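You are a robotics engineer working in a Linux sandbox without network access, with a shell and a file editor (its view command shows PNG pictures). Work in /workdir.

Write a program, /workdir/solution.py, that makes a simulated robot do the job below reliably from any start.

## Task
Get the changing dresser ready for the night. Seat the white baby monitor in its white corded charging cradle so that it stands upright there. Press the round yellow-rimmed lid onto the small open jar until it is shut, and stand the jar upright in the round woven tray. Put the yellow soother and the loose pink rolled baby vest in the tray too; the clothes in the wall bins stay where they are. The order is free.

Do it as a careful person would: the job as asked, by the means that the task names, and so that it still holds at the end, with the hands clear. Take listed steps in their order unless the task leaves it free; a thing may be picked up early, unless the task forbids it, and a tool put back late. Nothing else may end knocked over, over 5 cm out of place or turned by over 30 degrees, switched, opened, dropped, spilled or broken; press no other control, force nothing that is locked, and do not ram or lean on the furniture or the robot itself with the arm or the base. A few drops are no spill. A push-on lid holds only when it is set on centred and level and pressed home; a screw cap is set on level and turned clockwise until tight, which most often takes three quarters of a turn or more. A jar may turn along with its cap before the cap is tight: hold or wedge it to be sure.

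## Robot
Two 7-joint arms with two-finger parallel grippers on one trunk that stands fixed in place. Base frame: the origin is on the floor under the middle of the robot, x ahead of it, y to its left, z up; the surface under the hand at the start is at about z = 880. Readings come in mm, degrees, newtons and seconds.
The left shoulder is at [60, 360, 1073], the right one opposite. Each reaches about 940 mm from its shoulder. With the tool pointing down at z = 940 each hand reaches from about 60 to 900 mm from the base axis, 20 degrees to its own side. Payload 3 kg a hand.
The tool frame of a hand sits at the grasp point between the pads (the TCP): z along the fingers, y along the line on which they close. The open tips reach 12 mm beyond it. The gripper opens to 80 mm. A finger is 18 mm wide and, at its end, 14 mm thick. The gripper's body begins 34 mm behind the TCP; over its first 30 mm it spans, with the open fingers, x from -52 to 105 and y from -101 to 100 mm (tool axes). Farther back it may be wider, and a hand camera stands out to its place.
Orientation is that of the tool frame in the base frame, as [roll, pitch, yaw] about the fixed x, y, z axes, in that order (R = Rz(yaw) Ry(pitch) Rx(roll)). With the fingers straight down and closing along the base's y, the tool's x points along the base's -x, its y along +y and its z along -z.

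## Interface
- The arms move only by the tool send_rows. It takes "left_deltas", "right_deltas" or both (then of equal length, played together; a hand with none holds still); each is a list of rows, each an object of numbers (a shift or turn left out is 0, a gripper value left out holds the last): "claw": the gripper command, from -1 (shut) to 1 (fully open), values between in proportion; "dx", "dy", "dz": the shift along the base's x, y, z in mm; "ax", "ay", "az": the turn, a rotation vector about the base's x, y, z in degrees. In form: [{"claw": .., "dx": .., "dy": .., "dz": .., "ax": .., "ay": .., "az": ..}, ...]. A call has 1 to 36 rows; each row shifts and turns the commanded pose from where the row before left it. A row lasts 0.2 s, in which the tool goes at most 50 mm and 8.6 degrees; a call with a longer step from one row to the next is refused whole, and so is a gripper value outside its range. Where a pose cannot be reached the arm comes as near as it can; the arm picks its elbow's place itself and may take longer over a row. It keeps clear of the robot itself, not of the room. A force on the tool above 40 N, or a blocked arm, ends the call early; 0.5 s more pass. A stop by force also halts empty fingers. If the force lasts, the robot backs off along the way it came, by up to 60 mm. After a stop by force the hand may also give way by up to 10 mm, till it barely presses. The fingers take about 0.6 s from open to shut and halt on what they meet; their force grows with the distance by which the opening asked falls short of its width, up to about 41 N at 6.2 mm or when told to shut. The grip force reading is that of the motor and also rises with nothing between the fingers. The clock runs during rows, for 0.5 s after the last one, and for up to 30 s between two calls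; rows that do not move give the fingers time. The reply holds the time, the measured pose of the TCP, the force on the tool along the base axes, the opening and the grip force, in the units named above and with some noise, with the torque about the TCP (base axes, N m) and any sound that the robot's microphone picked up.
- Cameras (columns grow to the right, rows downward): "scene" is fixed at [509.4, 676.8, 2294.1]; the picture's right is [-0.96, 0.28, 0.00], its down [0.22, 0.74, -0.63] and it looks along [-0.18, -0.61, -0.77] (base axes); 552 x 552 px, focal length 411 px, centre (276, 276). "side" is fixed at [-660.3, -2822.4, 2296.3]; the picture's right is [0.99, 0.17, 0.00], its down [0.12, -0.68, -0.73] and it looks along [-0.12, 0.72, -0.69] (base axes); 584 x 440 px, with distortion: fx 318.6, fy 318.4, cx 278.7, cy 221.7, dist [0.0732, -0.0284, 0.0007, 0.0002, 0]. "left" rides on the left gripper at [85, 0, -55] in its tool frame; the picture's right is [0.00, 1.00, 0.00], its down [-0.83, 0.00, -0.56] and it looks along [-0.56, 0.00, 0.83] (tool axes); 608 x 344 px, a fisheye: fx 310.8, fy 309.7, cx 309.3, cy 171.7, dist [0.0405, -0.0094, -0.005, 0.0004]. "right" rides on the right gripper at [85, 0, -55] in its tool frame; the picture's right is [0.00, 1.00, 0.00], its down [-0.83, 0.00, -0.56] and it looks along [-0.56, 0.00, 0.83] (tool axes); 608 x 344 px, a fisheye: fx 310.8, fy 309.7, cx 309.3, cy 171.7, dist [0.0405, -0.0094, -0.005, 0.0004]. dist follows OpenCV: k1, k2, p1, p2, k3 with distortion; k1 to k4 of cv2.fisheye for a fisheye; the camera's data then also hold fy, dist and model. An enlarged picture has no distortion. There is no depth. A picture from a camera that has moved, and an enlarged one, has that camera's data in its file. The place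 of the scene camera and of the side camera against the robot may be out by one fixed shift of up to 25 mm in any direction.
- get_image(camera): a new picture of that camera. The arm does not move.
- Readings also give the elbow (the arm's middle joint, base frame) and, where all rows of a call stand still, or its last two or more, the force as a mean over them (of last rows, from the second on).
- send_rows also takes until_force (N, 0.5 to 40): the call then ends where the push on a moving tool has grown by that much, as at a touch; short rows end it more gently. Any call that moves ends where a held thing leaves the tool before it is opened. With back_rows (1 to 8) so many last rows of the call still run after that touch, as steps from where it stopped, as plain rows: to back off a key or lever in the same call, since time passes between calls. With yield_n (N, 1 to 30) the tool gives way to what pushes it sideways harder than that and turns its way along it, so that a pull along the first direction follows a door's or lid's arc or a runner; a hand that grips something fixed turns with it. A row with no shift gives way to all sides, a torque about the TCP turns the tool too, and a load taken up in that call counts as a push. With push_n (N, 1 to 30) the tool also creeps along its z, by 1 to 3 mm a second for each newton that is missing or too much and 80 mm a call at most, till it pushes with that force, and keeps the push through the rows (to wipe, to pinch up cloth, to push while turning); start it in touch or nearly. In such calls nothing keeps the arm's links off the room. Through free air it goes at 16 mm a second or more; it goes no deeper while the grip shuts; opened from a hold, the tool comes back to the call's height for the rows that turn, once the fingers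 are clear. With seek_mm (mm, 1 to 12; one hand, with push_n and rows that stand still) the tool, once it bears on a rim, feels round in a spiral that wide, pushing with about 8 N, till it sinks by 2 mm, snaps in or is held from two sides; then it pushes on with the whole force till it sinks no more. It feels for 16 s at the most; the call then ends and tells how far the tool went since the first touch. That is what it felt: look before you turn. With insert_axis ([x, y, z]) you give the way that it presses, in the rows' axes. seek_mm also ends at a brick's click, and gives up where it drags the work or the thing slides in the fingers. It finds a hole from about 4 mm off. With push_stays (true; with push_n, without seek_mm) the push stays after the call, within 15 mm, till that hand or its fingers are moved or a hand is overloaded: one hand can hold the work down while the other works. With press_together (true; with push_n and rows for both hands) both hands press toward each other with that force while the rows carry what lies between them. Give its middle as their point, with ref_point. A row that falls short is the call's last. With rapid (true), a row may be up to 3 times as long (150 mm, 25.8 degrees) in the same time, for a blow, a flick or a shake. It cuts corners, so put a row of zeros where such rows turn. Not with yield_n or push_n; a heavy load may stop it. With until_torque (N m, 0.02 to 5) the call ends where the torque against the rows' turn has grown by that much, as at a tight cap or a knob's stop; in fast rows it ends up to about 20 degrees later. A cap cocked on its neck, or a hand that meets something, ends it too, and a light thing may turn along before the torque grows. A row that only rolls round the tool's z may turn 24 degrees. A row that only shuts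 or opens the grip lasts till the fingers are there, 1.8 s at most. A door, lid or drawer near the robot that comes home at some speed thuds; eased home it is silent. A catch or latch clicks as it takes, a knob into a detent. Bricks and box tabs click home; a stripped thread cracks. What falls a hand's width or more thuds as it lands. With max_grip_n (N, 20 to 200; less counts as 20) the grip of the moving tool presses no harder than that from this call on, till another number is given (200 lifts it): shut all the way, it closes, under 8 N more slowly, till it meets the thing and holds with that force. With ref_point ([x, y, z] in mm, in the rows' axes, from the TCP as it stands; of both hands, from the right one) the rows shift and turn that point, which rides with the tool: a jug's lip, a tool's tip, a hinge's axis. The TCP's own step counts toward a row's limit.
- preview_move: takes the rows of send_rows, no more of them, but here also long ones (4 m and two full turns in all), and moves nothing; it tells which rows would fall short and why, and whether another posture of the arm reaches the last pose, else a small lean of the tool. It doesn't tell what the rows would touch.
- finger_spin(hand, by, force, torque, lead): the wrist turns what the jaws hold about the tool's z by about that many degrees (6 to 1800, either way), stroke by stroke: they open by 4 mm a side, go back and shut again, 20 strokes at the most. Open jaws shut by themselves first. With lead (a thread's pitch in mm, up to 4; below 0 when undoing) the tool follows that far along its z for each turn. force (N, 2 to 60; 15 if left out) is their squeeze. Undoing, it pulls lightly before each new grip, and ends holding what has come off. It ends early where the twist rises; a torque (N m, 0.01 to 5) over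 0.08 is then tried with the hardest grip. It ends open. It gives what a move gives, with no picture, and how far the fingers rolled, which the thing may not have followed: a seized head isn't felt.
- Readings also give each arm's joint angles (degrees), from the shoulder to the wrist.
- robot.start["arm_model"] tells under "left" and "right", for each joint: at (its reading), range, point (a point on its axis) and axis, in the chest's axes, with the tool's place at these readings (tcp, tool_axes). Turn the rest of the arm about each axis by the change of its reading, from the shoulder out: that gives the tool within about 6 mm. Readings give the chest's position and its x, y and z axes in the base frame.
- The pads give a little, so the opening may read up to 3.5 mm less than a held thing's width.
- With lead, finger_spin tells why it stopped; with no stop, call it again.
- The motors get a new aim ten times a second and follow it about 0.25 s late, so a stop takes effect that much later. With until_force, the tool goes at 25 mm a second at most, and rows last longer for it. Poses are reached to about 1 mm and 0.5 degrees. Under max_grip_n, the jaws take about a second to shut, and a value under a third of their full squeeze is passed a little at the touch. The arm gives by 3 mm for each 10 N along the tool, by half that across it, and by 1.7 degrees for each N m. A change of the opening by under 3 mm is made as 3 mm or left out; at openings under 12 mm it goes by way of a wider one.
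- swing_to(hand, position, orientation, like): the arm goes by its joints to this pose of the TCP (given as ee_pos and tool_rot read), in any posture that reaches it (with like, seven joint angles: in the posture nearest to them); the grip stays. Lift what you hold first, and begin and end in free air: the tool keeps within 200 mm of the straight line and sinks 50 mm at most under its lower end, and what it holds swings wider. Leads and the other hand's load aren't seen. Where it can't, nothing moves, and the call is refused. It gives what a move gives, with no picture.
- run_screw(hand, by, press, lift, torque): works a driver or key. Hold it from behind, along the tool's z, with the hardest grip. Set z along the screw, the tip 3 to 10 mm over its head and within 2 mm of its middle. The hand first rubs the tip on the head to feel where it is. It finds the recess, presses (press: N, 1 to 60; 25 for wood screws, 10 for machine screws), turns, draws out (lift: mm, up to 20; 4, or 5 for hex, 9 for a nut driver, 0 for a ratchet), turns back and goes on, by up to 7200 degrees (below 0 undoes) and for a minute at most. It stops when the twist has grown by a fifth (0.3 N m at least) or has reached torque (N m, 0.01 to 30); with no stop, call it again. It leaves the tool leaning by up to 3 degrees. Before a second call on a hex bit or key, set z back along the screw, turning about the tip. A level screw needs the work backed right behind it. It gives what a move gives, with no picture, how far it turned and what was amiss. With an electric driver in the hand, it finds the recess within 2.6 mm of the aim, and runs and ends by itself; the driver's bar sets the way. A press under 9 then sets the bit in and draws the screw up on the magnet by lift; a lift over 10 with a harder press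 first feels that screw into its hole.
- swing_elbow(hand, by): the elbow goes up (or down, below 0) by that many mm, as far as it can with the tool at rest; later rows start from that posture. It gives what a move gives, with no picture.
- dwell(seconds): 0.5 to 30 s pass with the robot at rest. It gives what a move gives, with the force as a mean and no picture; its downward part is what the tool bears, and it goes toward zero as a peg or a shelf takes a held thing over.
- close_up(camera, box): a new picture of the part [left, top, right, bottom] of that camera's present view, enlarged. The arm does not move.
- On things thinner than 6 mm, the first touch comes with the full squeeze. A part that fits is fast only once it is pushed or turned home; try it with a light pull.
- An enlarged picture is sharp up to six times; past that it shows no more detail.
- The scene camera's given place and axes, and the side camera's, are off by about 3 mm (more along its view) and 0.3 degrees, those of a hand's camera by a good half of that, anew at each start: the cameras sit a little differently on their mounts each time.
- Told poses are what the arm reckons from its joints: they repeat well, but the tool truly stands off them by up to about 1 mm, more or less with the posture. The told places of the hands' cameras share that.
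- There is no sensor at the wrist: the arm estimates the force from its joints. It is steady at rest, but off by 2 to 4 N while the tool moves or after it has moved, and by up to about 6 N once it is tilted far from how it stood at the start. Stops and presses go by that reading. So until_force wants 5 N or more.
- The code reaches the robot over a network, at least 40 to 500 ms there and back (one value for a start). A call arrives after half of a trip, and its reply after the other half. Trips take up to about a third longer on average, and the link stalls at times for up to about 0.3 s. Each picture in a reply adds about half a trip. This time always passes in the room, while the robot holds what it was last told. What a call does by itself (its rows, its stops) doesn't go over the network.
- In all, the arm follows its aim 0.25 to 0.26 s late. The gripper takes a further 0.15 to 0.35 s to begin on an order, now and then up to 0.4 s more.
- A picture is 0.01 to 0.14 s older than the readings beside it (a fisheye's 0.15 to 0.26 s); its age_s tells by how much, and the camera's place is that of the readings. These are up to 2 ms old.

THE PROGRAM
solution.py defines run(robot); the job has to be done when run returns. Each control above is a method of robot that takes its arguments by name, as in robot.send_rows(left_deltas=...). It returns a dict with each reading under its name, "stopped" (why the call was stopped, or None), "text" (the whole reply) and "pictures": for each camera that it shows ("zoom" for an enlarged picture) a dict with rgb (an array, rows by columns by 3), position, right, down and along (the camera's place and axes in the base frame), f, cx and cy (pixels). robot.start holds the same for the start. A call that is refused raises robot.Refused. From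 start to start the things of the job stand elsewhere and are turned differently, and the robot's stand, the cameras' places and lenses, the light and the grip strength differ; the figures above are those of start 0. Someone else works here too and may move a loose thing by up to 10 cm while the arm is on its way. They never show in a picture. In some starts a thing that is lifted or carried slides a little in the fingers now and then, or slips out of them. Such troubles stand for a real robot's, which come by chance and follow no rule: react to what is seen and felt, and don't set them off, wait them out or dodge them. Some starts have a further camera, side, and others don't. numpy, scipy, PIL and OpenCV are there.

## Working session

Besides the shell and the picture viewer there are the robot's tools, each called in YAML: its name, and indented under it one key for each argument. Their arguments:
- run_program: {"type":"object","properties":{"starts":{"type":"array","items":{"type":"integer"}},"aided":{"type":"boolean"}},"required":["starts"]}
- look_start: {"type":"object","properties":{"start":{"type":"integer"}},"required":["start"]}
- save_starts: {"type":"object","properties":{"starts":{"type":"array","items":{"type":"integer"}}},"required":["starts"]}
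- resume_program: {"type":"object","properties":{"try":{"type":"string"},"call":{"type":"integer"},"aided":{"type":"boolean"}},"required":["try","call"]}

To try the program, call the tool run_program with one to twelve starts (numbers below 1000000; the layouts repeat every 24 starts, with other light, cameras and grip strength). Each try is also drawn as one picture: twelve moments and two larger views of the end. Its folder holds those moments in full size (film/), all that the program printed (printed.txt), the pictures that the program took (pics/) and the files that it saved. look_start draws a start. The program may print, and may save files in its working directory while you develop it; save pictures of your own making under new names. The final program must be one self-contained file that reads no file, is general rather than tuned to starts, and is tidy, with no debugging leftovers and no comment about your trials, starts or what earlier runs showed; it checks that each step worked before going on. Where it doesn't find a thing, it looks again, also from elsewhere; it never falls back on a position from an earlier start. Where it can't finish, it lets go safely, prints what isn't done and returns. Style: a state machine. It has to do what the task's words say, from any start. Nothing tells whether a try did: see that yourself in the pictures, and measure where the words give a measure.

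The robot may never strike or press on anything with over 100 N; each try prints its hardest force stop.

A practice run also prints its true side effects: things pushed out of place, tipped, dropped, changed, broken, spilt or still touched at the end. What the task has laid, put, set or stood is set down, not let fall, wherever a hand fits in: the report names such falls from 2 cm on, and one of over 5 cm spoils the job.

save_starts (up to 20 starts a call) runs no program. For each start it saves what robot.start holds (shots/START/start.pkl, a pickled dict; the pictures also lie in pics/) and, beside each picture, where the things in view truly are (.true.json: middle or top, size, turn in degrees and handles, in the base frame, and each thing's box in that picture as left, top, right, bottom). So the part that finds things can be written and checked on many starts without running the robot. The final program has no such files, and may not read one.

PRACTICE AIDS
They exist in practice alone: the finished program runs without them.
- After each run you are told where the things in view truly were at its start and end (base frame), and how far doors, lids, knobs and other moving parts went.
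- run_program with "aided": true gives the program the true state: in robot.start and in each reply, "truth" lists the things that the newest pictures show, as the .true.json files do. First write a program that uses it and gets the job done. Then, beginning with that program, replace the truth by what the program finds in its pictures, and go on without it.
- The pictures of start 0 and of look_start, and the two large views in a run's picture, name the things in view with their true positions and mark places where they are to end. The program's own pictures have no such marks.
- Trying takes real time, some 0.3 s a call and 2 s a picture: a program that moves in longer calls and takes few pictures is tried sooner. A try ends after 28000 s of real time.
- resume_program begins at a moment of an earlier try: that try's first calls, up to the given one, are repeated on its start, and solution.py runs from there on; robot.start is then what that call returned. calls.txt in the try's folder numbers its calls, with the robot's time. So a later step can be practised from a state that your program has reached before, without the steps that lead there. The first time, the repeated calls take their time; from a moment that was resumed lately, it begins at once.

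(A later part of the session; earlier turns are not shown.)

```bash
cd /workdir && cat src/e_scene.py src/f_hand.py
```

```text
# -------------------------------------------------------------------------- what stands where

SURE = 0.5      # least score of a sighting that counts
PLAIN = 0.75    # score of a sighting that needs no second thought
FALLEN = 0.8    # a search trusts the sighting of a fallen thing by this much less


def distance_to(solid, points):
    """Signed distance from points, given in the solid's frame."""
    low, high = np.array(solid.low, float), np.array(solid.high, float)
    offset, half = points - (low + high) / 2, (high - low) / 2
    gaps = np.abs(offset) - half
    if solid.rounded:
        radial = np.hypot(offset[..., 0], offset[..., 1]) - half[0]
        gaps = np.stack([np.maximum(radial, -radial - solid.wall) if solid.wall else radial, gaps[..., 2]], axis=-1)
    return np.linalg.norm(np.maximum(gaps, 0), axis=-1) + np.minimum(gaps.max(axis=-1), 0)


def spare_from(solid, points, radii):
    return (distance_to(solid, points) - radii).min(axis=-1) - solid.pad


def confirms(sighting):
    """Where a thing is expected, a good outline makes up for colours lost to shade or glare."""
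    return sighting.score > SURE and sighting.edge > 0.5 or sighting.edge > 0.64 and sighting.fill > 0.4


def right_way_round(picture, sighting, blind):
    """Only its aerial tells the monitor's front from its back, and its head from its foot."""
    kind = KINDS["monitor"]
    poses = [turned(sighting.pose, 180 * axis, apply(sighting.pose, kind.middle)) for axis in sighting.pose[:3, :3].T]
    other = max((judge(picture, kind, pose, blind) for pose in poses if pose[2, 2] > -0.5), key=lambda s: s.mark)
    return other if other.mark > 1.3 * sighting.mark + 10 else sighting


class Scene:
    """The poses of the things, kept up to date from the pictures."""

    def __init__(self):
        self.names = ["cradle", "tray", "monitor", "jar", "lid", "soother", "vest"]
        self.poses = {}
        self.doubt = {}
        self.anchor = None              # where the cradle has been seen more than once
        self.lost = set(self.names)     # to be searched for
        self.unseen = set()             # expected at their poses, but not yet seen there

    @property
    def room(self):
        """The furniture's frame: where the cradle stands, or stood before it was pushed."""
        return self.anchor if self.anchor is not None or "cradle" in self.lost else self.poses["cradle"]

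    def middle(self, name):
        return apply(self.poses[name], KINDS[name].middle)

    def local(self, name, point):
        return apply(inverse(self.poses[name]), point)

    def has_fallen(self, name):
        return KINDS[name].upright and self.poses[name][2, 2] < 0.9

    def on_top(self, point, margin=0.0):
        if self.room is None:
            return 150 < point[0] < 1100 and -900 < point[1] < 600
        local = apply(inverse(self.room), point)[:2]
        return bool(np.all(local > TOP_LOW + margin) and np.all(local < TOP_HIGH - margin))

    def floor_at(self, name, point):
        """The height of what would carry a thing at this place."""
        def near(other, radius):
            return other in self.poses and other != name and np.hypot(*self.local(other, point)[:2]) < radius

        if name == "lid" and near("jar", 32):
            return self.poses["jar"][2, 3] + LID_ON_RIM
        if name != "cradle" and near("tray", TRAY_INNER):
            return TABLE + TRAY_FLOOR
        return TABLE + SEAT[2] * (name != "tray" and near("cradle", 50))

    def clearance(self, points, radii=0.0, without=()):
        """Room to spare, over the last axis of points, from the furniture and the things."""
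        placed = [(self.poses[name], KINDS[name].solids) for name in self.poses if name not in without]
        if self.room is not None:
            placed.append((self.room, FURNITURE))
        spare = np.full(points.shape[:-2], 100.0)
        for pose, solids in placed:
            local = apply(inverse(pose), points)
            low, high = local.reshape(-1, 3).min(axis=0), local.reshape(-1, 3).max(axis=0)
            for solid in solids:
                if np.all(low < np.add(solid.high, 130)) and np.all(high > np.subtract(solid.low, 130)):
                    spare = np.minimum(spare, spare_from(solid, local, radii))
        return spare

    def observe(self, picture, covered, held=None):
        """Follow the things that should be in this picture and search it for those that are lost."""
        names = [name for name in self.names if name != held]
        for name in names:
            if name not in self.lost:
                self.track(picture, name, self.blind(picture, covered, name, held))
        for _ in range(2):
            found = [self.search(picture, name, self.blind(picture, covered, name, held))
                     for name in names if name in self.lost]
            if not any(found):
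                break

    def blind(self, picture, covered, name, held):
        """What hides a thing in this picture, and which backdrops are as pale as the pale things."""
        covered, murky = covered.copy(), np.zeros_like(covered)
        if self.room is not None:
            murky = 1 - self.top_mask(picture)
        far = np.linalg.norm(self.middle(name) - picture.position) if name not in self.lost else np.inf
        for other in set(self.poses) - self.lost - {name, held, "tray"}:
            kind = KINDS[other]
            mask = picture.mask_of([apply(self.poses[other], part.points) for part in kind.parts], grow=2)
            if np.linalg.norm(self.middle(other) - picture.position) < far:
                covered |= mask
            elif kind.parts[0].colour == "pale":
                murky |= mask
        if not {name, "tray"} & self.lost and name not in ("tray", held):
            pieces = apply(self.poses["tray"], TRAY_WALL)
            covered |= picture.mask_of(pieces[np.linalg.norm(pieces.mean(axis=1) - picture.position, axis=1) < far])
        return Blind(covered, murky | covered)

    def top_mask(self, picture):
        """The pixels that show the dresser's top, or something in front of it."""
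        (x0, y0), (x1, y1) = TOP_LOW + 4, TOP_HIGH - 4
        corners = apply(self.room, [(x0, y0, 0), (x1, y0, 0), (x1, y1, 0), (x0, y1, 0)])
        rim = np.vstack([np.linspace(a, b, 60) for a, b in zip(corners, np.roll(corners, -1, axis=0))])
        mask = np.zeros(picture.rgb.shape[:2], np.uint8)
        return cv2.fillPoly(mask, [np.clip(picture.project(rim), -5000, 5000).round().astype(np.int32)], 1)

    def track(self, picture, name, blind):
        kind, pose = KINDS[name], self.poses[name]
        expected = judge(picture, kind, pose, blind)
        if expected.seen < 0.2 or not picture.shows_well(kind, pose):
            return
        sighting = fit(picture, kind, pose, blind)
        if confirms(sighting) and sighting.seen > 0.2:
            self.note(picture, name, sighting, blind)
        elif expected.seen > 0.6 or expected.fill < 0.3:
            self.lost.add(name)

    def track_held(self, picture, covered, name, tool, pose):
        """The pose in the tool frame of a thing that may have slid or swung between the fingers."""
        kind, (x, y, z, tcp) = KINDS[name], tool[:3].T
        freedoms = np.array([[*6 * x, 0, 0, 0], [*3 * y, 0, 0, 0], [*6 * z, 0, 0, 0], [0, 0, 0, *5 * y]])
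        self.poses[name] = tool @ pose
        blind = self.blind(picture, covered, name, None)
        best = fit(picture, kind, tool @ pose, blind, freedoms)
        if best.seen < 0.15:
            return pose
        if best.score < PLAIN and not (kind.soft and best.fill > PLAIN):
            guesses = [judge(picture, kind, shifted(turned(tool @ pose, swing * y, tcp), across * x + along * z), blind)
                       for across in range(-36, 37, 12) for along in range(-12, 37, 12) for swing in range(-45, 46, 15)]
            others = [fit(picture, kind, guess.pose, blind, freedoms)
                      for guess in sorted(guesses, key=lambda s: s.score * np.sqrt(s.seen))[-8:]]
            best = max([best] + [s for s in others if s.seen > 0.25 and s.score > max(best.score, SURE) + 0.1],
                       key=lambda s: s.score)
        if confirms(best):
            self.unseen.discard(name)
            return inverse(tool) @ best.pose
        if not kind.soft:
            self.unseen.add(name)
        return pose

    def search(self, picture, name, blind):
        """Try the thing on every patch of its colours, in every way that it can lie."""
        kind, guesses = KINDS[name], []
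        rests = kind.rests if name in self.poses else kind.rests[:1]
        floors = {TABLE, TABLE + TRAY_FLOOR, TABLE + SEAT[2]}
        if "jar" in self.poses:
            floors.add(self.floor_at(name, self.middle("jar")))
        for part in {part.colour: part for part in kind.parts[::-1] if part.colour in SEED_COLOURS}.values():
            centre = part.points.mean(axis=0)
            for pixel in blobs(picture, part, (blind.murky if part.colour == "pale" else blind.covered) == 0):
                tries = []
                for rest, floor in itertools.product(rests, floors):
                    for yaw in range(0, 360, rest.step):
                        pose = kind.resting(rest, 0, 0, yaw, floor)
                        point = picture.on_level(pixel, apply(pose, centre)[2])
                        if point is not None:
                            pose = shifted(pose, point - apply(pose, centre))
                            middle = apply(pose, kind.middle)
                            if self.on_top(middle, -10) and self.floor_at(name, middle) == floor:
                                tries.append(judge(picture, kind, pose, blind))
                guesses += sorted(tries, key=lambda s: s.score * s.seen, reverse=True)[:3]
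        poses = [guess.pose for guess in sorted(guesses, key=lambda s: s.score * s.seen, reverse=True)[:8]]
        if name in self.poses:
            poses.append(self.poses[name])
        sightings = [fit(picture, kind, pose, blind) for pose in poses]
        sightings = [s if s.pose[2, 2] > 0.99 else s._replace(score=FALLEN * s.score) for s in sightings]
        sightings = [s for s in sightings if s.score > SURE and s.seen > 0.5 and picture.shows_well(kind, s.pose)]
        if sightings:
            self.note(picture, name, max(sightings, key=lambda s: s.score * np.sqrt(s.seen)), blind)
        return bool(sightings)

    def note(self, picture, name, sighting, blind):
        """Take a sighting over, unless an earlier one from a better place says about the same."""
        if name == "monitor" and (righted := right_way_round(picture, sighting, blind)) is not sighting:
            sighting, self.doubt[name] = righted, np.inf
        middle = apply(sighting.pose, KINDS[name].middle)
        doubt = 0.008 * np.sum((middle - picture.position) ** 2) / (picture.position[2] - TABLE) / sighting.seen ** 1.5
        moved = name in self.lost or np.linalg.norm(middle - self.middle(name)) > 3 + 1.5 * doubt
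        if moved or doubt < 1.4 * self.doubt[name]:
            self.poses[name], self.doubt[name] = sighting.pose, doubt
        if name == "cradle" and not moved and np.abs(apply(self.room - self.poses[name], 150 * np.eye(3))).max() < 15:
            self.anchor = self.poses[name]
        self.lost.discard(name)
        self.unseen.discard(name)

    def put(self, name, pose, down):
        """Expect a thing that is let go at this pose to settle on what is under it."""
        kind, axis = KINDS[name], pose[:3, :3] @ down
        middle = apply(pose, kind.middle)
        pose = turned(pose, np.degrees(np.cross(axis, -UP)), middle)
        self.poses[name] = shifted(pose, (self.floor_at(name, middle) - kind.lowest(pose)) * UP)
        self.doubt[name] = 5.0
        self.lost.discard(name)
        self.unseen.add(name)

    def join(self):
        """From now on the jar and its lid are one thing."""
        self.names = [name for name in self.names if name not in ("jar", "lid")] + ["shut jar"]
        self.poses["shut jar"], self.doubt["shut jar"] = self.poses.pop("jar"), 5.0
        self.poses.pop("lid")
        self.lost -= {"jar", "lid"}
        self.unseen = self.unseen - {"jar", "lid"} | {"shut jar"}


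# ---------------------------------------------------------------------------------- the hands

OPEN = 80.0
# What a hand holds: its pose in the tool frame, its axis that is to point down, and its width.
Load = namedtuple("Load", "name pose down width")


class Setback(Exception):
    """A step didn't go as it should."""


def row_of(change):
    return dict(zip(("dx", "dy", "dz", "ax", "ay", "az"), change.round(3).tolist()))


def claw_for(opening):
    return min(2 * opening / OPEN - 1, 1.0)


class Hand:
    """One arm with its gripper and camera."""

    def __init__(self, robot, side):
        self.robot, self.side, self.reading = robot, side, robot.start
        chest = frame(robot.start["chest position"])
        chest[:3, :3] = np.array(robot.start["chest axes"]).T
        self.arm = Arm(robot.start["arm_model"][side], chest)
        self.outward = 1 if side == "left" else -1
        self.yaw = 0.0
        self.wood = WOOD
        self.camera_error = None
        self.load = None
        self.parked = False
        self.snapped = False
        self.failures = []

    def read(self, name):
        return np.array(self.reading[f"{self.side}_{name}"], float)

    @property
    def pose(self):
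        return frame(self.read("ee_pos"), *self.read("tool_rot")[::-1])

    @property
    def stance(self):
        return stance_of(self.pose, self.yaw)

    @property
    def joints(self):
        return self.read("joint angles")

    @property
    def wound_up(self):
        return abs(self.joints[2]) > 90

    @property
    def opening(self):
        return float(self.read("gripper_width"))

    @property
    def underside(self):
        """The height of the load's lowest point."""
        return KINDS[self.load.name].lowest(self.pose @ self.load.pose)

    def own(self, stance):
        """A stance of the left hand, mirrored for the right one."""
        return stance * np.array([1, self.outward, 1, self.outward, 1])

    def send(self, rows, **options):
        self.reading = self.robot.send_rows(**{f"{self.side}_deltas": rows}, **options)
        self.snapped |= "snap" in self.reading["text"]
        return self.reading["stopped"]

    def rows(self, stances, step, turn):
        """The rows that lead through the stances, with a halt at each, and the yaw after each row."""
        pose, rows = self.pose, []
        for leg in sampled([self.stance] + list(stances), step, turn):
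            for stance in np.vstack([leg, leg[-1]]):
                goal = tool_pose(stance)
                spin = Rotation.from_matrix(goal[:3, :3] @ pose[:3, :3].T).as_rotvec(degrees=True)
                count = int(np.linalg.norm(spin) / (turn + 1)) + 1
                rows += [(row_of(np.r_[goal[:3, 3] - pose[:3, 3], spin] / count), stance[3])] * count
                pose = goal
        return rows + rows[-1:]

    def can_follow(self, stances):
        rows = [row for row, _ in self.rows(stances, 150, 30)]
        return "fall short" not in self.robot.preview_move(**{f"{self.side}_deltas": rows[:36]})["text"]

    def move(self, *stances, step=45.0, touch=None, opening=None):
        """Go straight through the stances.  True if all the way, False after a touch of `touch` N."""
        self.parked = False
        rows = self.rows(stances, step, 7.5 if self.load is None else 6.0)
        if opening is not None:
            rows[0][0]["claw"] = claw_for(opening)
        for first in range(0, len(rows), 36):
            batch, yaws = zip(*rows[first:first + 36])
            stopped = self.send(list(batch), **({"until_force": touch} if touch else {}))
            self.yaw = min(yaws, key=lambda yaw: abs(wrapped(yaw - heading(self.pose))))
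            if self.load and not self.holds():
                raise Setback(f"the {self.load.name} slipped from the fingers")
            if stopped and touch:
                return False
            if stopped:
                raise Setback(stopped)
        return True

    def glide(self, shift=(0, 0, 0), turn=(0, 0, 0)):
        """Shift and turn the tool in the base's axes, to where no stance leads."""
        stopped = self.send([row_of(np.r_[shift, turn] / 20)] * 20 + [row_of(np.zeros(6))] * 2)
        if stopped:
            raise Setback(stopped)

    def settle(self, stance, within):
        """Make up for what the last move left over."""
        for _ in range(3):
            if np.linalg.norm((self.stance - stance)[:3]) < within:
                return
            self.move(stance)
        if np.linalg.norm((self.stance - stance)[:3]) > 4:
            raise Setback("the hand doesn't get where it should")

    def ease(self):
        """Bring the elbow back up, in free air, so that the shoulder doesn't wind up from move to move."""
        with suppress(self.robot.Refused):
            if self.wound_up:
                self.reading = self.robot.swing_to(hand=self.side, position=self.read("ee_pos").tolist(),
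                                                   orientation=self.read("tool_rot").tolist(),
                                                   like=self.arm.rest.tolist())
            if abs(self.joints[2]) > 20 and not self.wound_up:
                self.reading = self.robot.swing_elbow(hand=self.side, by=200)

    def holds(self):
        return self.opening > 0.5 * self.load.width and self.read("finger_force") > 4

    def shut(self, force):
        self.send([{"claw": -1}], max_grip_n=force)
        for _ in range(5):
            before = self.opening
            self.send([{"claw": -1}] * 2)
            if abs(self.opening - before) < 0.5:
                break

    def open(self, opening):
        self.load = None
        for _ in range(3):
            self.send([{"claw": claw_for(opening)}] * 2)
            if abs(self.opening - opening) < 3.5:
                break

    def picture(self, data=None):
        """A picture from where the camera truly sits, and the mask of the fingers in it."""
        data = data or self.robot.get_image(camera=self.side)["pictures"][self.side]
        picture = Picture(data, self.wood)
        if self.camera_error is None and self.opening > OPEN - 2:
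            self.calibrate(picture)
        if self.camera_error is not None:
            picture.position = picture.position - self.pose[:3, :3] @ self.camera_error
        fingers = [apply(self.pose, block(np.minimum(a, b), np.maximum(a, b))) for a, b in finger_boxes(self.opening)]
        return picture, picture.mask_of(fingers, grow=2)

    def calibrate(self, picture):
        """The finger pads seem shifted by as much as the camera sits off its told place."""
        clear = np.zeros(picture.rgb.shape[:2], np.uint8)
        sighting = fit(picture, pads(self.opening), self.pose, Blind(clear, clear), 10 * np.eye(3, 6))
        if sighting.score > 0.55:
            self.camera_error = (inverse(self.pose) @ sighting.pose)[:3, 3]
```

```bash
cd /workdir && cat src/g_plan.py
```

```text
# --------------------------------------------------------------------------------- planning

HOVER = 70.0        # from here the open hand goes in to grip
LIFT = 15.0         # a thing is lifted by this much, and lowered from as high
ALIKE = (20, 20, 20, 40, 12)    # stances that differ by less would fail in the same way
# Where a thing is to go: spots under it and their costs, its yaws there and their costs (None for any),
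# what bears it, how it is turned against that, and whether a fallen thing is to go on lying.
Goal = namedtuple("Goal", "spots costs headings support turn lying", defaults=(None, None, 0, False))
Option = namedtuple("Option", "cost stance joints")
Move = namedtuple("Move", "cost name hand grip pick place goal")


def opening_for(width):
    return min(OPEN, width + 34)


def balls_for(opening, load=None):
    balls = hand_balls(opening)
    if load is None:
        return balls
    points = apply(load.pose, KINDS[load.name].skin)
    return np.vstack([balls, np.c_[points, np.zeros(len(points))]])


def load_of(name, pose, stance, width, lying=False):
    """What a hand at this stance holds once it has gripped the thing at this pose."""
    down = -UP if KINDS[name].upright and not lying else -pose[2, :3]
    return Load(name, inverse(tool_pose(stance)) @ pose, down, width)


class Planner:
    """Finds grips, places and ways that the arms reach and that keep clear of everything."""

    def __init__(self, scene, hands):
        self.scene, self.hands = scene, hands

    def spare(self, hand, points, radii, without):
        """Room to spare around balls of this arm, from the room, the things and the other arm."""
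        other_arm = [spare_from(solid, points * (1, hand.outward, 1), radii) for solid in PARKED_ARM]
        return np.min([self.scene.clearance(points, radii, without), *other_arm], axis=0)

    def hand_spare(self, hand, stances, balls, without, floor):
        """Room to spare around the hand at each stance; the fingertips may come close to the floor."""
        points = apply(tool_pose(stances), balls[:, :3])
        body = (points[..., 2] - balls[:, 3])[..., (balls[:, 2] < -30) & (balls[:, 3] + np.abs(balls[:, 0]) > 15)]
        spare = np.minimum(self.spare(hand, points, balls[:, 3], without), 2 * (body.min(axis=-1) - floor - 5))
        return np.where(points[..., 2].min(axis=-1) > floor - 1, spare, -20.0)

    def arm_spare(self, hand, joints, without):
        return self.spare(hand, *hand.arm.balls(joints), without)

    def best(self, hand, start, stances, costs, balls, without, floor, bound=np.inf):
        """The cheapest of the stances that can be gone into, from above and along the fingers, or None."""
        away = stances[:, :3] - hand.arm.points[0]
        twist = wrapped(stances[:, 3] - np.degrees(np.arctan2(away[:, 1], away[:, 0])))
        costs = (costs + 0.8 * (twist / 180) ** 2 + 0.3 * np.abs(stances[:, 3] - start.stance[3]) / 180
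                 + 0.3 * np.abs(stances[:, 4]) / 45 + np.linalg.norm(away, axis=1) / 1000
                 + ramp(hand.outward * stances[:, 1], 0, -300)
                 + 2.5 * sum((np.abs(stances - failed) < ALIKE).all(axis=1) for failed in hand.failures))
        wrists = backed(stances, 207)[:, :3] - hand.arm.points[0]
        least = -4 if hand.load else 0      # a plan that is under way isn't dropped for a hair's breadth
        order = [i for i in np.argsort(costs) if np.linalg.norm(wrists[i]) < 800 and abs(stances[i, 4]) < 60]
        best = None
        for first in range(0, len(order), 40):
            batch = np.array([i for i in order[first:first + 40] if costs[i] < bound])
            if not len(batch):
                break
            ends = stances[batch]
            column = np.stack([ends, raised(ends, LIFT), backed(ends, HOVER / 2), backed(ends, HOVER)], axis=1)
            spare = self.hand_spare(hand, column, balls, without, floor).min(axis=1)
            batch, ends, spare = batch[spare > least], ends[spare > least], spare[spare > least]
            if not len(batch):
                continue
            above, reached = hand.arm.follow(start.joints, start.stance, backed(ends, HOVER))
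            joints, arrived = hand.arm.follow(above, backed(ends, HOVER), ends, steps=2)
            spare = np.min([spare, self.arm_spare(hand, above, without), self.arm_spare(hand, joints, without)], axis=0)
            total = costs[batch] + hand.arm.strain(joints) + 3 * ramp(spare, 22, 0) ** 2
            total[~(reached & arrived & (spare > least))] = np.inf
            if total.min() < bound:
                bound = total.min()
                best = Option(bound, ends[total.argmin()], joints[total.argmin()])
        return best

    def beside(self, name):
        """The things that a grip on this one needn't keep clear of: itself and what carries it."""
        floor = KINDS[name].lowest(self.scene.poses[name])
        return (name, "jar") if name == "lid" and floor > TABLE + 40 else (name,)

    def picks(self, name):
        """The best stance for each hand, grip and tilt."""
        pose, found = self.scene.poses[name], []
        floor = KINDS[name].lowest(pose)
        for hand, grip in itertools.product(self.hands, KINDS[name].grips_at(pose)):
            balls = balls_for(opening_for(grip.width))
            for tilt in grip.tilts:
                tools = pose @ tool_pose([(*grip.point, yaw, tilt) for yaw in grip.yaws])
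                level = [tool for tool in tools if abs(tool[2, 1]) < 0.05]
                stances = np.array([stance_of(tool, near) for tool in level for near in (-180, 180)]).reshape(-1, 5)
                stances = stances[np.abs(stances[:, 3]) < 235]
                pick = self.best(hand, hand, stances, grip.cost, balls, self.beside(name), floor)
                if pick:
                    found.append((hand, grip, pick))
        return sorted(found, key=lambda entry: entry[2].cost)

    def stances_at(self, load, spots, yaws):
        """Stances, by spot and yaw of the hand, that bring the load to rest on these spots."""
        kind, down = KINDS[load.name], load.pose[:3, :3] @ load.down
        tools = tool_pose([(0, 0, 0, yaw, np.degrees(np.arctan2(down[0], down[2]))) for yaw in yaws])
        stances = np.array([stance_of(tool, yaw) for tool, yaw in zip(tools, yaws)])
        stances[:, :2] = -apply(tools @ load.pose, kind.middle)[:, :2]
        stances[:, 2] = -kind.lowest(tools[0] @ load.pose)
        return stances + (np.asarray(spots) @ np.eye(3, 5))[:, None]

    def place(self, hand, start, load, goal, bound=np.inf):
        if goal.headings is None:
            yaws = start.stance[3] + np.arange(-360, 361, 20)
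            turn_costs = np.zeros(len(yaws))
        else:
            own = heading(tool_pose(self.stances_at(load, [(0, 0, 0)], [0])[0, 0]) @ load.pose)
            yaws = np.add.outer(wrapped(np.array(list(goal.headings)) - own), (-360, 0, 360)).ravel()
            turn_costs = np.repeat(list(goal.headings.values()), 3)
        keep = np.abs(yaws) < 235
        stances = self.stances_at(load, goal.spots, yaws[keep]).reshape(-1, 5)
        costs = np.add.outer(goal.costs, turn_costs[keep]).ravel()
        balls = balls_for(opening_for(load.width), load)
        return self.best(hand, start, stances, costs, balls, (load.name, goal.support), goal.spots[0][2], bound)

    def move(self, name, goal, picks=None):
        """The cheapest way to bring a thing to its goal in one grip, or None."""
        best = None
        for hand, grip, pick in self.picks(name) if picks is None else picks:
            load = load_of(name, self.scene.poses[name], pick.stance, grip.width, goal.lying)
            place = self.place(hand, pick, load, goal, best.cost - pick.cost if best else np.inf)
            if place:
                best = Move(pick.cost + place.cost, name, hand, grip, pick.stance, place.stance, goal)
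        return best

    def can_put_down(self, hand):
        """Whether the load, lowered as it is, would stand on the open top."""
        load = hand.load
        kind, pose = KINDS[load.name], hand.pose @ load.pose
        lowered, middle = raised(hand.stance, TABLE - kind.lowest(pose)), apply(pose, kind.middle)
        balls = balls_for(opening_for(load.width), load)
        return (angle_between(pose[:3, :3] @ load.down, -UP) < 10 and self.scene.on_top(middle, 50)
                and self.scene.floor_at(load.name, middle) == TABLE
                and self.hand_spare(hand, lowered[None], balls, (load.name,), TABLE)[0] > 0)

    def after(self, move):
        """A planner for the scene as it will be after a move."""
        scene = copy.copy(self.scene)
        pose = tool_pose(move.place) @ inverse(tool_pose(move.pick)) @ scene.poses[move.name]
        scene.poses = {**scene.poses, move.name: pose}
        return Planner(scene, self.hands)

    def route(self, hand, end):
        """Stances that lead to `end` clear of everything, low with a load and high without; or None."""
        start, load, room = hand.stance, hand.load, self.scene.room
        if room is None:
            return [end]
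        without = (load.name,) if load else ()
        balls = balls_for(hand.opening if load else OPEN, load)
        hang = start[2] - apply(hand.pose, balls[:, :3])[:, 2].min()
        length = np.linalg.norm((end - start)[:2] + 1e-3)
        far = length > 60 or abs(end[3] - start[3]) > 30
        heights = (0, 42, 58, 76, 110, 150, 190, 230) if load else (0, 60, 120, 190, 240, 300)[3 * far:]
        along = np.r_[(end - start)[:2] + 1e-3, 0, 0, 0] / length
        across, inward = np.r_[-along[1], along[0], 0, 0, 0], np.r_[room[:3, 0], 0, 0]
        short_of = [np.r_[end[:2], start[2], end[3:]] - by * along for by in (90, 130, 190, 260) if by < length - 20]

        def drawn_out(stance):
            return stance - max(apply(inverse(room), stance[:3])[0] + 270, 0) * inward

        ways = []
        for height in heights:
            a, b = (raised(stance, max(TABLE + height + hang - stance[2], 0)) for stance in (start, end))
            ways += [[a, b], [b], [a], [a, drawn_out(a), drawn_out(b), b], [drawn_out(start), drawn_out(b), b],
                     [a, np.r_[a[:3], b[3:]], b], [a, np.r_[b[:3], a[3:]], b]]
            ways += [[a, (a + b) / 2 + aside * across, b] for aside in (-160, -80, 80, 160)]
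            if load:
                ways += [[low, np.r_[low[:2], max(low[2], b[2]), low[3:]], b] for low in short_of]
                ways += [[a, b - by * inward] for by in (40, 80)] + [[a, drawn_out(a), drawn_out(b), b - 60 * inward]]
        rated = {}
        for way in ways:
            way = [start] + [b for a, b in zip([start] + way, way) if np.abs(b - a).max() > 1 < np.abs(b - end).max()]
            stances = np.vstack([start] + sampled(way + [end], 15, 5))
            height = stances[:, 2].mean() - hang - TABLE
            if load is None or all(self.scene.on_top(stance[:3], 10) for stance in way[1:]):
                cost = 15 * len(stances) + 25 * len(way) + (6 * height if load else 0)
                rated[np.round(way).tobytes()] = cost, way + [end], stances
        need = min(12, *self.hand_spare(hand, np.array([start, end]), balls, without, TABLE - 3)) - 1
        usable = []
        for cost, way, stances in sorted(rated.values(), key=lambda entry: entry[0]):
            if usable and cost > min(entry[0] for entry in usable):
                break
            lack = need - self.hand_spare(hand, stances, balls, without, TABLE - 3).min()
            if lack < max(need, 0) + 3:
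                usable.append((cost + 150 * max(lack, 0) + self.arm_penalty(hand, way, without), way[1:]))
        for cost, way in sorted(usable, key=lambda entry: entry[0])[:5]:
            if np.isfinite(cost) and hand.can_follow(way):
                return way
        return None

    def arm_penalty(self, hand, way, without):
        """Infinite if the arm would touch something on this way, high if it would come off badly."""
        joints, penalty = hand.joints, 0.0
        least = min(self.arm_spare(hand, joints[None], without)[0], 0) - 4
        for start, leg in zip(way, sampled(way, 30, 10)):
            postures, reached = hand.arm.follow(joints, start, leg)
            if self.arm_spare(hand, postures, without).min() < least:
                return np.inf
            joints, penalty = postures[-1], penalty + 2000 * (not reached.all())
        return penalty + 600 * (abs(joints[2]) > max(MOST_TWIST, abs(hand.joints[2]) + 20))
```

```bash
cd /workdir && cat src/h_job.py
```

```text
# ---------------------------------------------------------------------------- the state machine

class State(Enum):
    SURVEY = auto()
    CHOOSE = auto()
    APPROACH = auto()
    GRASP = auto()
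    HAND_OVER = auto()
    CARRY = auto()
    SET_DOWN = auto()
    PRESS = auto()
    RELEASE = auto()
    RECOVER = auto()
    FINISH = auto()
    DONE = auto()


# Where the hands look from, as (hand, stance in the cradle's frame); the first two see it all as a rule.
VIEWS = [(0, (-370, -30, 340, 0, -8)), (1, (-370, -430, 340, 0, -8)),
         (1, (-240, -380, 290, 0, -12)), (1, (-290, -560, 280, -40, -10)), (1, (-290, -260, 280, 60, -10)),
         (0, (-330, -20, 300, 0, 12)), (0, (-240, -90, 290, 0, -12)), (0, (-290, 40, 280, -70, -10)),
         (0, (-400, -160, 240, 20, 0))]
BETWEEN_HANDS = (500, 0)
# Stances of the left hand: in free air with the upper arm about upright, and pointing at the right hand.
IN_FRONT = (330, -50, 1200, -20, 0)
FACING = (400, 70, 1180, -90, 90)
MOST_TRIES = 7
MOST_SLIDE = 14.0       # a thing that has slid farther in the fingers is put down and gripped anew
BASES = {"monitor": "cradle", "lid": "jar"}     # all else goes in the tray
TO_DO = {"monitor": "the monitor isn't seated in its cradle", "lid": "the lid isn't on the jar",
         "vest": "the vest isn't in the tray", "soother": "the soother isn't in the tray",
         "shut jar": "the shut jar isn't standing in the tray"}


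def first(moves):
    return next(filter(None, moves), None)


class Job:
    """Each state is a method that does its step, checks it and names the next state."""

    def __init__(self, robot):
        self.robot = robot
        self.hands = [Hand(robot, side) for side in HANDS]
        self.scene = Scene()
        self.planner = Planner(self.scene, self.hands)
        self.hand = self.hands[0]
        self.move = None
        self.place = None
        self.tries = Counter()

    def run(self):
        for hand in self.hands:
            self.look(hand, self.robot.start["pictures"].get(hand.side))
        state = State.SURVEY
        while state is not State.DONE:
            try:
                state = getattr(self, state.name.lower())()
            except (Setback, self.robot.Refused) as setback:
                print(f"{state.name}: {setback}")
                self.tries["setbacks"] += 1
                state = State.RECOVER if self.tries["setbacks"] < 5 * MOST_TRIES else State.FINISH

    # What all states share

    def look(self, hand, data=None):
        """Take a picture and bring the scene, and the pose of what the hand holds, up to date."""
        picture, covered = hand.picture(data)
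        name = hand.load.name if hand.load else None
        if name:
            squeezing = hand.pose @ np.diag([1, min((hand.opening + 2.5) / hand.load.width, 1), 1, 1])
            pose = self.scene.track_held(picture, covered, name, squeezing, hand.load.pose)
            hand.load = hand.load._replace(pose=pose)
            pose = self.scene.poses[name] = hand.pose @ pose
            covered |= picture.mask_of([apply(pose, part.points) for part in KINDS[name].parts], grow=4)
        self.scene.observe(picture, covered, name)
        hand.wood = picture.wood

    def sees(self, hand, name):
        self.scene.unseen.add(name)
        self.look(hand)
        return name not in self.scene.unseen

    def give_up_grip(self, reason):
        self.hand.failures.append(self.move.pick)
        raise Setback(reason)

    def travel(self, hand, stance, opening=None):
        way = self.planner.route(hand, stance)
        if way is None:
            raise Setback("there is no clear way")
        hand.move(*way, opening=opening)
        hand.settle(stance, 3)

    def park(self, hand):
        if not hand.parked:
            self.travel(hand, hand.own(PARKING), OPEN)
            hand.parked = True

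    def use(self, hand):
        for other in self.hands:
            if other is not hand:
                self.park(other)
        self.hand = hand

    def view(self, index, local):
        hand, stance = self.hands[index], np.array(local, float)
        if self.scene.room is None:
            stance[:3] = min(stance[0] + 720, 400), stance[1] + 200, stance[2] + TABLE
        else:
            stance[:3] = apply(self.scene.room, stance[:3])
            stance[3] += heading(self.scene.room)
        self.use(hand)
        self.travel(hand, stance, OPEN)
        self.look(hand)
        if (index, local) in VIEWS[:2]:
            if hand.wound_up:
                self.travel(hand, hand.own(IN_FRONT))
            hand.ease()

    def let_go(self, hand):
        """Lower what the hand may still hold till it touches, open, and draw back."""
        load = hand.load
        if load:
            self.scene.lost.add(load.name)
        if load and hand.holds():
            hand.move(raised(hand.stance, TABLE - 2 * LIFT - hand.underside), step=2.5, touch=7)
        hand.open(max(hand.opening, opening_for(self.move.grip.width)) if self.move else OPEN)
        if hand.stance[2] < TABLE + 150:
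            hand.move(backed(hand.stance, HOVER / 2), step=10)

    def is_loose(self):
        """Whether the load has slid far in the fingers, or isn't seen where it should be."""
        load = self.hand.load
        slide = np.linalg.norm(inverse(load.pose)[:3, 3] - self.move.grip.point)
        return slide > MOST_SLIDE or load.name in self.scene.unseen and self.tries[load.name] < 4

    def lid_went_home(self):
        return self.hand.load is not None and self.hand.load.name == "lid" and self.hand.snapped

    def landmarks(self, goal):
        """Points that a plan to carry rests on: of the load in the hand, and of what is to bear it."""
        points = apply(self.hand.load.pose, KINDS[self.hand.load.name].skin)
        return np.vstack([points, self.scene.middle(goal.support or "tray")]) if goal.spots[0][2] > TABLE else points

    def is_done(self, name):
        scene = self.scene
        if name == "lid":
            return "shut jar" in scene.names
        base = BASES.get(name, "tray")
        if name not in scene.names or {name, base} & scene.lost or scene.has_fallen(name):
            return False
        x, y, _ = scene.local(base, scene.middle(name))
        return abs(x - SEAT[0]) < 18 and abs(y) < 18 if name == "monitor" else np.hypot(x, y) < TRAY_INNER - 22

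    def pending(self):
        """What is still to do, in order: the monitor first, unless it would then be in the way."""
        names = [name for name in TO_DO if not self.is_done(name)]
        loose = set(self.scene.names) - self.scene.lost - {"cradle", "tray", "monitor"}
        if "cradle" in self.scene.poses and any(np.hypot(*self.scene.local("cradle", self.scene.middle(name))[:2]) < 200
                                                for name in loose):
            names.sort(key=lambda name: name == "monitor")
        return names

    def goal_of(self, name, scene, turn=0):
        if name == "monitor":
            cradle = scene.poses["cradle"]
            return Goal([apply(cradle, SEAT)], [0], {heading(cradle) + turn: 0}, "cradle", turn)
        if name == "lid":
            return Goal([scene.poses["jar"][:3, 3] + LID_HOME * UP], [0], None, "jar")
        spots = np.vstack([lathe([(radius, TRAY_FLOOR)], sides=sides) for radius, sides in ((0, 1), (40, 8), (78, 16))])
        keep_front_for_jar = name != "shut jar" and not self.is_done("shut jar")
        costs = 2 * keep_front_for_jar * ramp(np.linalg.norm(spots[:, :2] + 78 * scene.room[:2, 0], axis=1), 100, 60)
        return Goal(spots + scene.poses["tray"][:3, 3], costs)

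    def free_spots(self, name, near=BETWEEN_HANDS, most_turn=180):
        """Goals on the open top of the dresser, the roomy and near ones first."""
        spots = apply(self.scene.room, list(itertools.product(range(-350, -130, 50), range(-420, 41, 55), [0])))
        crowding = ramp(self.scene.clearance(spots[:, None] + 20 * UP, without=(name,)), 100, 40)
        costs = np.linalg.norm(spots[:, :2] - near, axis=1) / 250 + 2 * crowding
        turns = {heading(self.scene.room) + turn: abs(turn) / 60 for turn in range(-most_turn, most_turn + 1, 15)}
        return [Goal([spots[i]], [0], turns if name == "monitor" else None) for i in np.argsort(costs)
                if self.scene.floor_at(name, spots[i]) == TABLE and crowding[i] < 1]

    def staged(self, mover, name):
        """A move that puts `mover` somewhere from where the job on `name` can be done."""
        picks = self.planner.picks(mover)
        moves = filter(None, (self.planner.move(mover, goal, picks) for goal in self.free_spots(mover, most_turn=90)))
        for move in sorted(itertools.islice(moves, 6), key=lambda move: move.cost):
            later = self.planner.after(move)
            if later.move(name, self.goal_of(name, later.scene)):
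                return move
        return None

    def righting(self, name):
        """A move that stands a fallen thing up on the open top, or lays it there so that the next one can."""
        picks, goals = self.planner.picks(name), self.free_spots(name)
        if name == "lid":
            return first(self.planner.move(name, goal._replace(lying=True), picks) for goal in goals)
        layings = (self.planner.move(name, goal._replace(headings={yaw: 0}, lying=True), picks)
                   for goal in goals[:8] for yaw in range(0, 360, 45))
        return (first(self.planner.move(name, goal, picks) for goal in goals)
                or first(move for move in layings if move and self.planner.after(move).move(
                    name, move.goal._replace(headings=None, lying=False))))

    # The states

    def survey(self):
        """Look over the dresser, from further places too while something is missing."""
        views = sorted(VIEWS[:2], key=lambda view: self.hands[view[0]] is not self.hand) + VIEWS[2:]
        for index, local in views:
            try:
                self.view(index, local)
            except Setback as setback:
                print(f"SURVEY: {setback}")
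                continue
            if not self.scene.lost | self.scene.unseen:
                break
        self.scene.lost |= self.scene.unseen
        return State.CHOOSE

    def choose(self):
        """Pick the next move: stand up what has fallen, go straight to a goal, or by way of a free spot."""
        if not self.pending():
            return State.FINISH
        known = [name for name in self.scene.names if name not in self.scene.lost and self.scene.room is not None]
        fallen = [name for name in known if self.scene.has_fallen(name)]
        names = [name for name in self.pending() if self.tries[name] < MOST_TRIES
                 and {name, BASES.get(name, "tray")} <= set(known) - set(fallen)]
        righting = (self.righting(name) for name in fallen if self.tries[name] < MOST_TRIES)
        direct = (self.planner.move(name, self.goal_of(name, self.scene)) for name in names)
        staged = (self.staged(mover, name) for name in names for mover in (["jar", "lid"] if name == "lid" else [name]))
        turned_round = (self.planner.move(name, self.goal_of(name, self.scene, 180))
                        for name in names if name == "monitor")
        self.move = first(itertools.chain(righting, direct, staged, turned_round))
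        if self.move is None:
            self.tries["surveys"] += 1
            return State.SURVEY if self.tries["surveys"] < 3 else State.FINISH
        self.tries[self.move.name] += 1
        self.tries["put backs"] = 0
        self.place = self.move.place
        return State.APPROACH

    def approach(self):
        """Go in to the thing in short steps, and follow it as each picture shows it."""
        name, hand, stance = self.move.name, self.move.hand, self.move.pick
        relative = inverse(self.scene.poses[name]) @ tool_pose(stance)
        self.use(hand)
        try:
            self.travel(hand, backed(stance, HOVER), opening_for(self.move.grip.width))
        except Setback as setback:
            self.give_up_grip(setback)
        for distance in (HOVER / 2, 0, None):
            if not self.sees(hand, name) and distance is not None:
                self.scene.lost.add(name)
                self.give_up_grip(f"the {name} isn't where it was")
            before, stance = stance, stance_of(self.scene.poses[name] @ relative, stance[3])
            if np.abs(stance - before).max() > 12:
                raise Setback(f"the {name} has moved")
            if distance is not None and not hand.move(backed(stance, distance), step=5, touch=8):
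                self.give_up_grip(f"the fingers met something on the way to the {name}")
        hand.settle(stance, 2)
        return State.GRASP

    def grasp(self):
        """Grip, lift a little, and see how the thing sits in the fingers."""
        name, hand, width = self.move.name, self.hand, self.move.grip.width
        pose = self.scene.poses[name]
        hand.shut(KINDS[name].squeeze)
        if not width - 3 * KINDS[name].rough ** 2 < hand.opening < width + 5:
            self.give_up_grip(f"the fingers closed to {hand.opening:.0f} mm on the {name}")
        load = load_of(name, pose, hand.stance, width, self.move.goal.lying)
        centring = self.move.grip.point @ load.pose[1, :3] + load.pose[1, 3]
        hand.load = load._replace(pose=shifted(load.pose, (0, -centring, 0)))
        hand.move(raised(hand.stance, LIFT), step=10)
        self.look(hand)
        return State.HAND_OVER if name == "lid" and self.scene.has_fallen(name) else State.CARRY

    def hand_over(self):
        """Hold the upturned lid out to the other hand, which takes it by its top, crosswise."""
        giver, taker = sorted(self.hands, key=lambda hand: hand is not self.hand)
        for hand in (giver, taker):
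            self.travel(hand, hand.own(FACING))
        gap = apply(giver.pose @ giver.load.pose, LID_GRIP.point) - taker.pose[:3, 3]
        start, quarter = taker.pose[:3, 3], np.array([0, 90 * np.sign(taker.joints[6] * taker.outward), 0])
        taker.glide(gap / 2, quarter)
        try:
            taker.glide(gap / 2)
            taker.shut(KINDS["lid"].squeeze)
            if abs(taker.opening - LID_GRIP.width) < 4:
                giver.open(OPEN)
                taker.load = load_of("lid", np.eye(4), (*LID_GRIP.point, 0, 0), LID_GRIP.width)
                self.hand, self.move = taker, self.move._replace(hand=taker, grip=LID_GRIP)
            else:
                taker.open(OPEN)
        finally:
            taker.glide(start - taker.pose[:3, 3])
            taker.glide(turn=-quarter)
        self.use(self.hand)
        self.travel(self.hand, self.hand.own(IN_FRONT))
        return State.RECOVER

    def carry(self):
        """Bring the load over its place, low and leg by leg, and plan anew where a look shows a change."""
        hand, name = self.hand, self.hand.load.name
        for _ in range(10):
            goal = self.move.goal
            if self.is_loose():
                if name in self.scene.unseen:
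                    hand.failures.append(self.move.pick)
                if self.planner.can_put_down(hand):
                    self.let_go(hand)
                    return State.SURVEY
                if goal.support and name in self.scene.unseen:
                    raise Setback(f"the {name} isn't seen in the fingers as it was gripped")
            if hand.underside < TABLE + LIFT / 2:
                hand.move(raised(hand.stance, TABLE + LIFT - hand.underside), step=5)
                self.look(hand)
            if goal.spots[0][2] > TABLE:
                goal = self.goal_of(name, self.scene, goal.turn)
            aside = np.linalg.norm((goal.spots - self.place[:3])[:, :2], axis=1)
            place = self.planner.place(hand, hand, hand.load, goal._replace(costs=goal.costs + aside / 150))
            if place is None or goal.support in self.scene.lost:
                raise Setback(f"the {name} can't be brought to its place")
            self.place, above = place.stance, raised(place.stance, 2 * LIFT if goal.support == "jar" else LIFT)
            if np.abs(above - hand.stance).max() < 4:
                return State.PRESS if goal.support == "jar" else State.SET_DOWN
            planned, way = self.landmarks(goal), self.planner.route(hand, above)
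            if way is None:
                hand.failures.append(self.place)
                continue
            for stance in np.vstack(sampled([hand.stance] + way, KINDS[name].leg, 60)):
                hand.move(stance, step=20)
                self.look(hand)
                if np.abs(self.landmarks(goal) - planned).max() > 6 or goal.support in self.scene.lost:
                    break
        raise Setback(f"the {name} doesn't get over its place")

    def set_down(self):
        """Lower the load till it touches, and make sure that it is its place that it touches."""
        hand, floor = self.hand, self.move.goal.spots[0][2]
        for force in (6, 9):
            if hand.move(raised(self.place, -2 * LIFT), step=2.5, touch=force) or hand.underside < floor + 9:
                return State.RELEASE
        self.look(hand)
        if hand.underside < floor + 9 or floor == TABLE:
            return State.RELEASE
        hand.move(raised(hand.stance, LIFT), step=10)
        hanging = shifted(hand.pose @ hand.load.pose, (floor + LIFT - hand.underside) * UP)
        hand.load = hand.load._replace(pose=inverse(hand.pose) @ hanging)
        raise Setback(f"the {hand.load.name} met something above its place")

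    def press(self):
        """Set the lid on, feel for the middle if it stands on the rim, and press till it snaps home."""
        hand, rim = self.hand, self.scene.poses["jar"][2, 3] + LID_ON_RIM
        hand.snapped = False
        self.tries["presses"] += 1
        if hand.move(raised(self.place, 16), step=10, touch=8):
            hand.settle(raised(self.place, 16), 1)
        if not hand.move(raised(self.place, -6), step=1.5, touch=8):
            self.look(hand)
            if not hand.snapped and (hand.underside > rim or self.tries["presses"] % 2 == 0):
                hand.send([{"dz": 0}] * 5, push_n=30, seek_mm=5)
            for force in (18, 26, 34):
                if not hand.snapped and (hand.underside < rim or self.tries["presses"] > 1):
                    hand.move(raised(hand.stance, -20), step=1.5, touch=force)
        if hand.snapped:
            return State.RELEASE
        hand.move(raised(hand.stance, LIFT), step=5)
        if self.tries["presses"] % 3 == 0:
            raise Setback("the lid doesn't go home")
        return State.CARRY

    def release(self):
        """Let go, draw back and see where the thing stands."""
        hand, load = self.hand, self.hand.load
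        if self.lid_went_home():
            self.scene.join()
        else:
            self.scene.put(load.name, hand.pose @ load.pose, load.down)
        hand.open(opening_for(load.width))
        hand.move(backed(hand.stance, HOVER), step=15)
        self.look(hand)
        if not self.pending():
            self.scene.unseen |= set(self.scene.names) - {"cradle"}
        return State.SURVEY

    def recover(self):
        """Put down what is still held, or draw the open hand back and look."""
        hand = self.hand
        if self.lid_went_home():
            return State.RELEASE
        self.tries["put backs"] += 1
        if hand.load and hand.holds() and self.tries["put backs"] < 4:
            near = hand.stance[:2] if self.is_loose() else BETWEEN_HANDS
            for goal in self.free_spots(hand.load.name, near)[self.tries["put backs"] - 1:]:
                if self.planner.place(hand, hand, hand.load, goal):
                    self.move = self.move._replace(goal=goal)
                    return State.CARRY
        self.let_go(hand)
        return State.SURVEY

    def finish(self):
        """Take the hands clear and tell what is left."""
        for hand in self.hands:
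            try:
                if hand.load:
                    self.let_go(hand)
                self.park(hand)
            except (Setback, self.robot.Refused) as setback:
                print(f"FINISH: {setback}")
        for name in self.pending():
            print("Not done:", TO_DO[name])
        return State.DONE


def run(robot):
    Job(robot).run()
```

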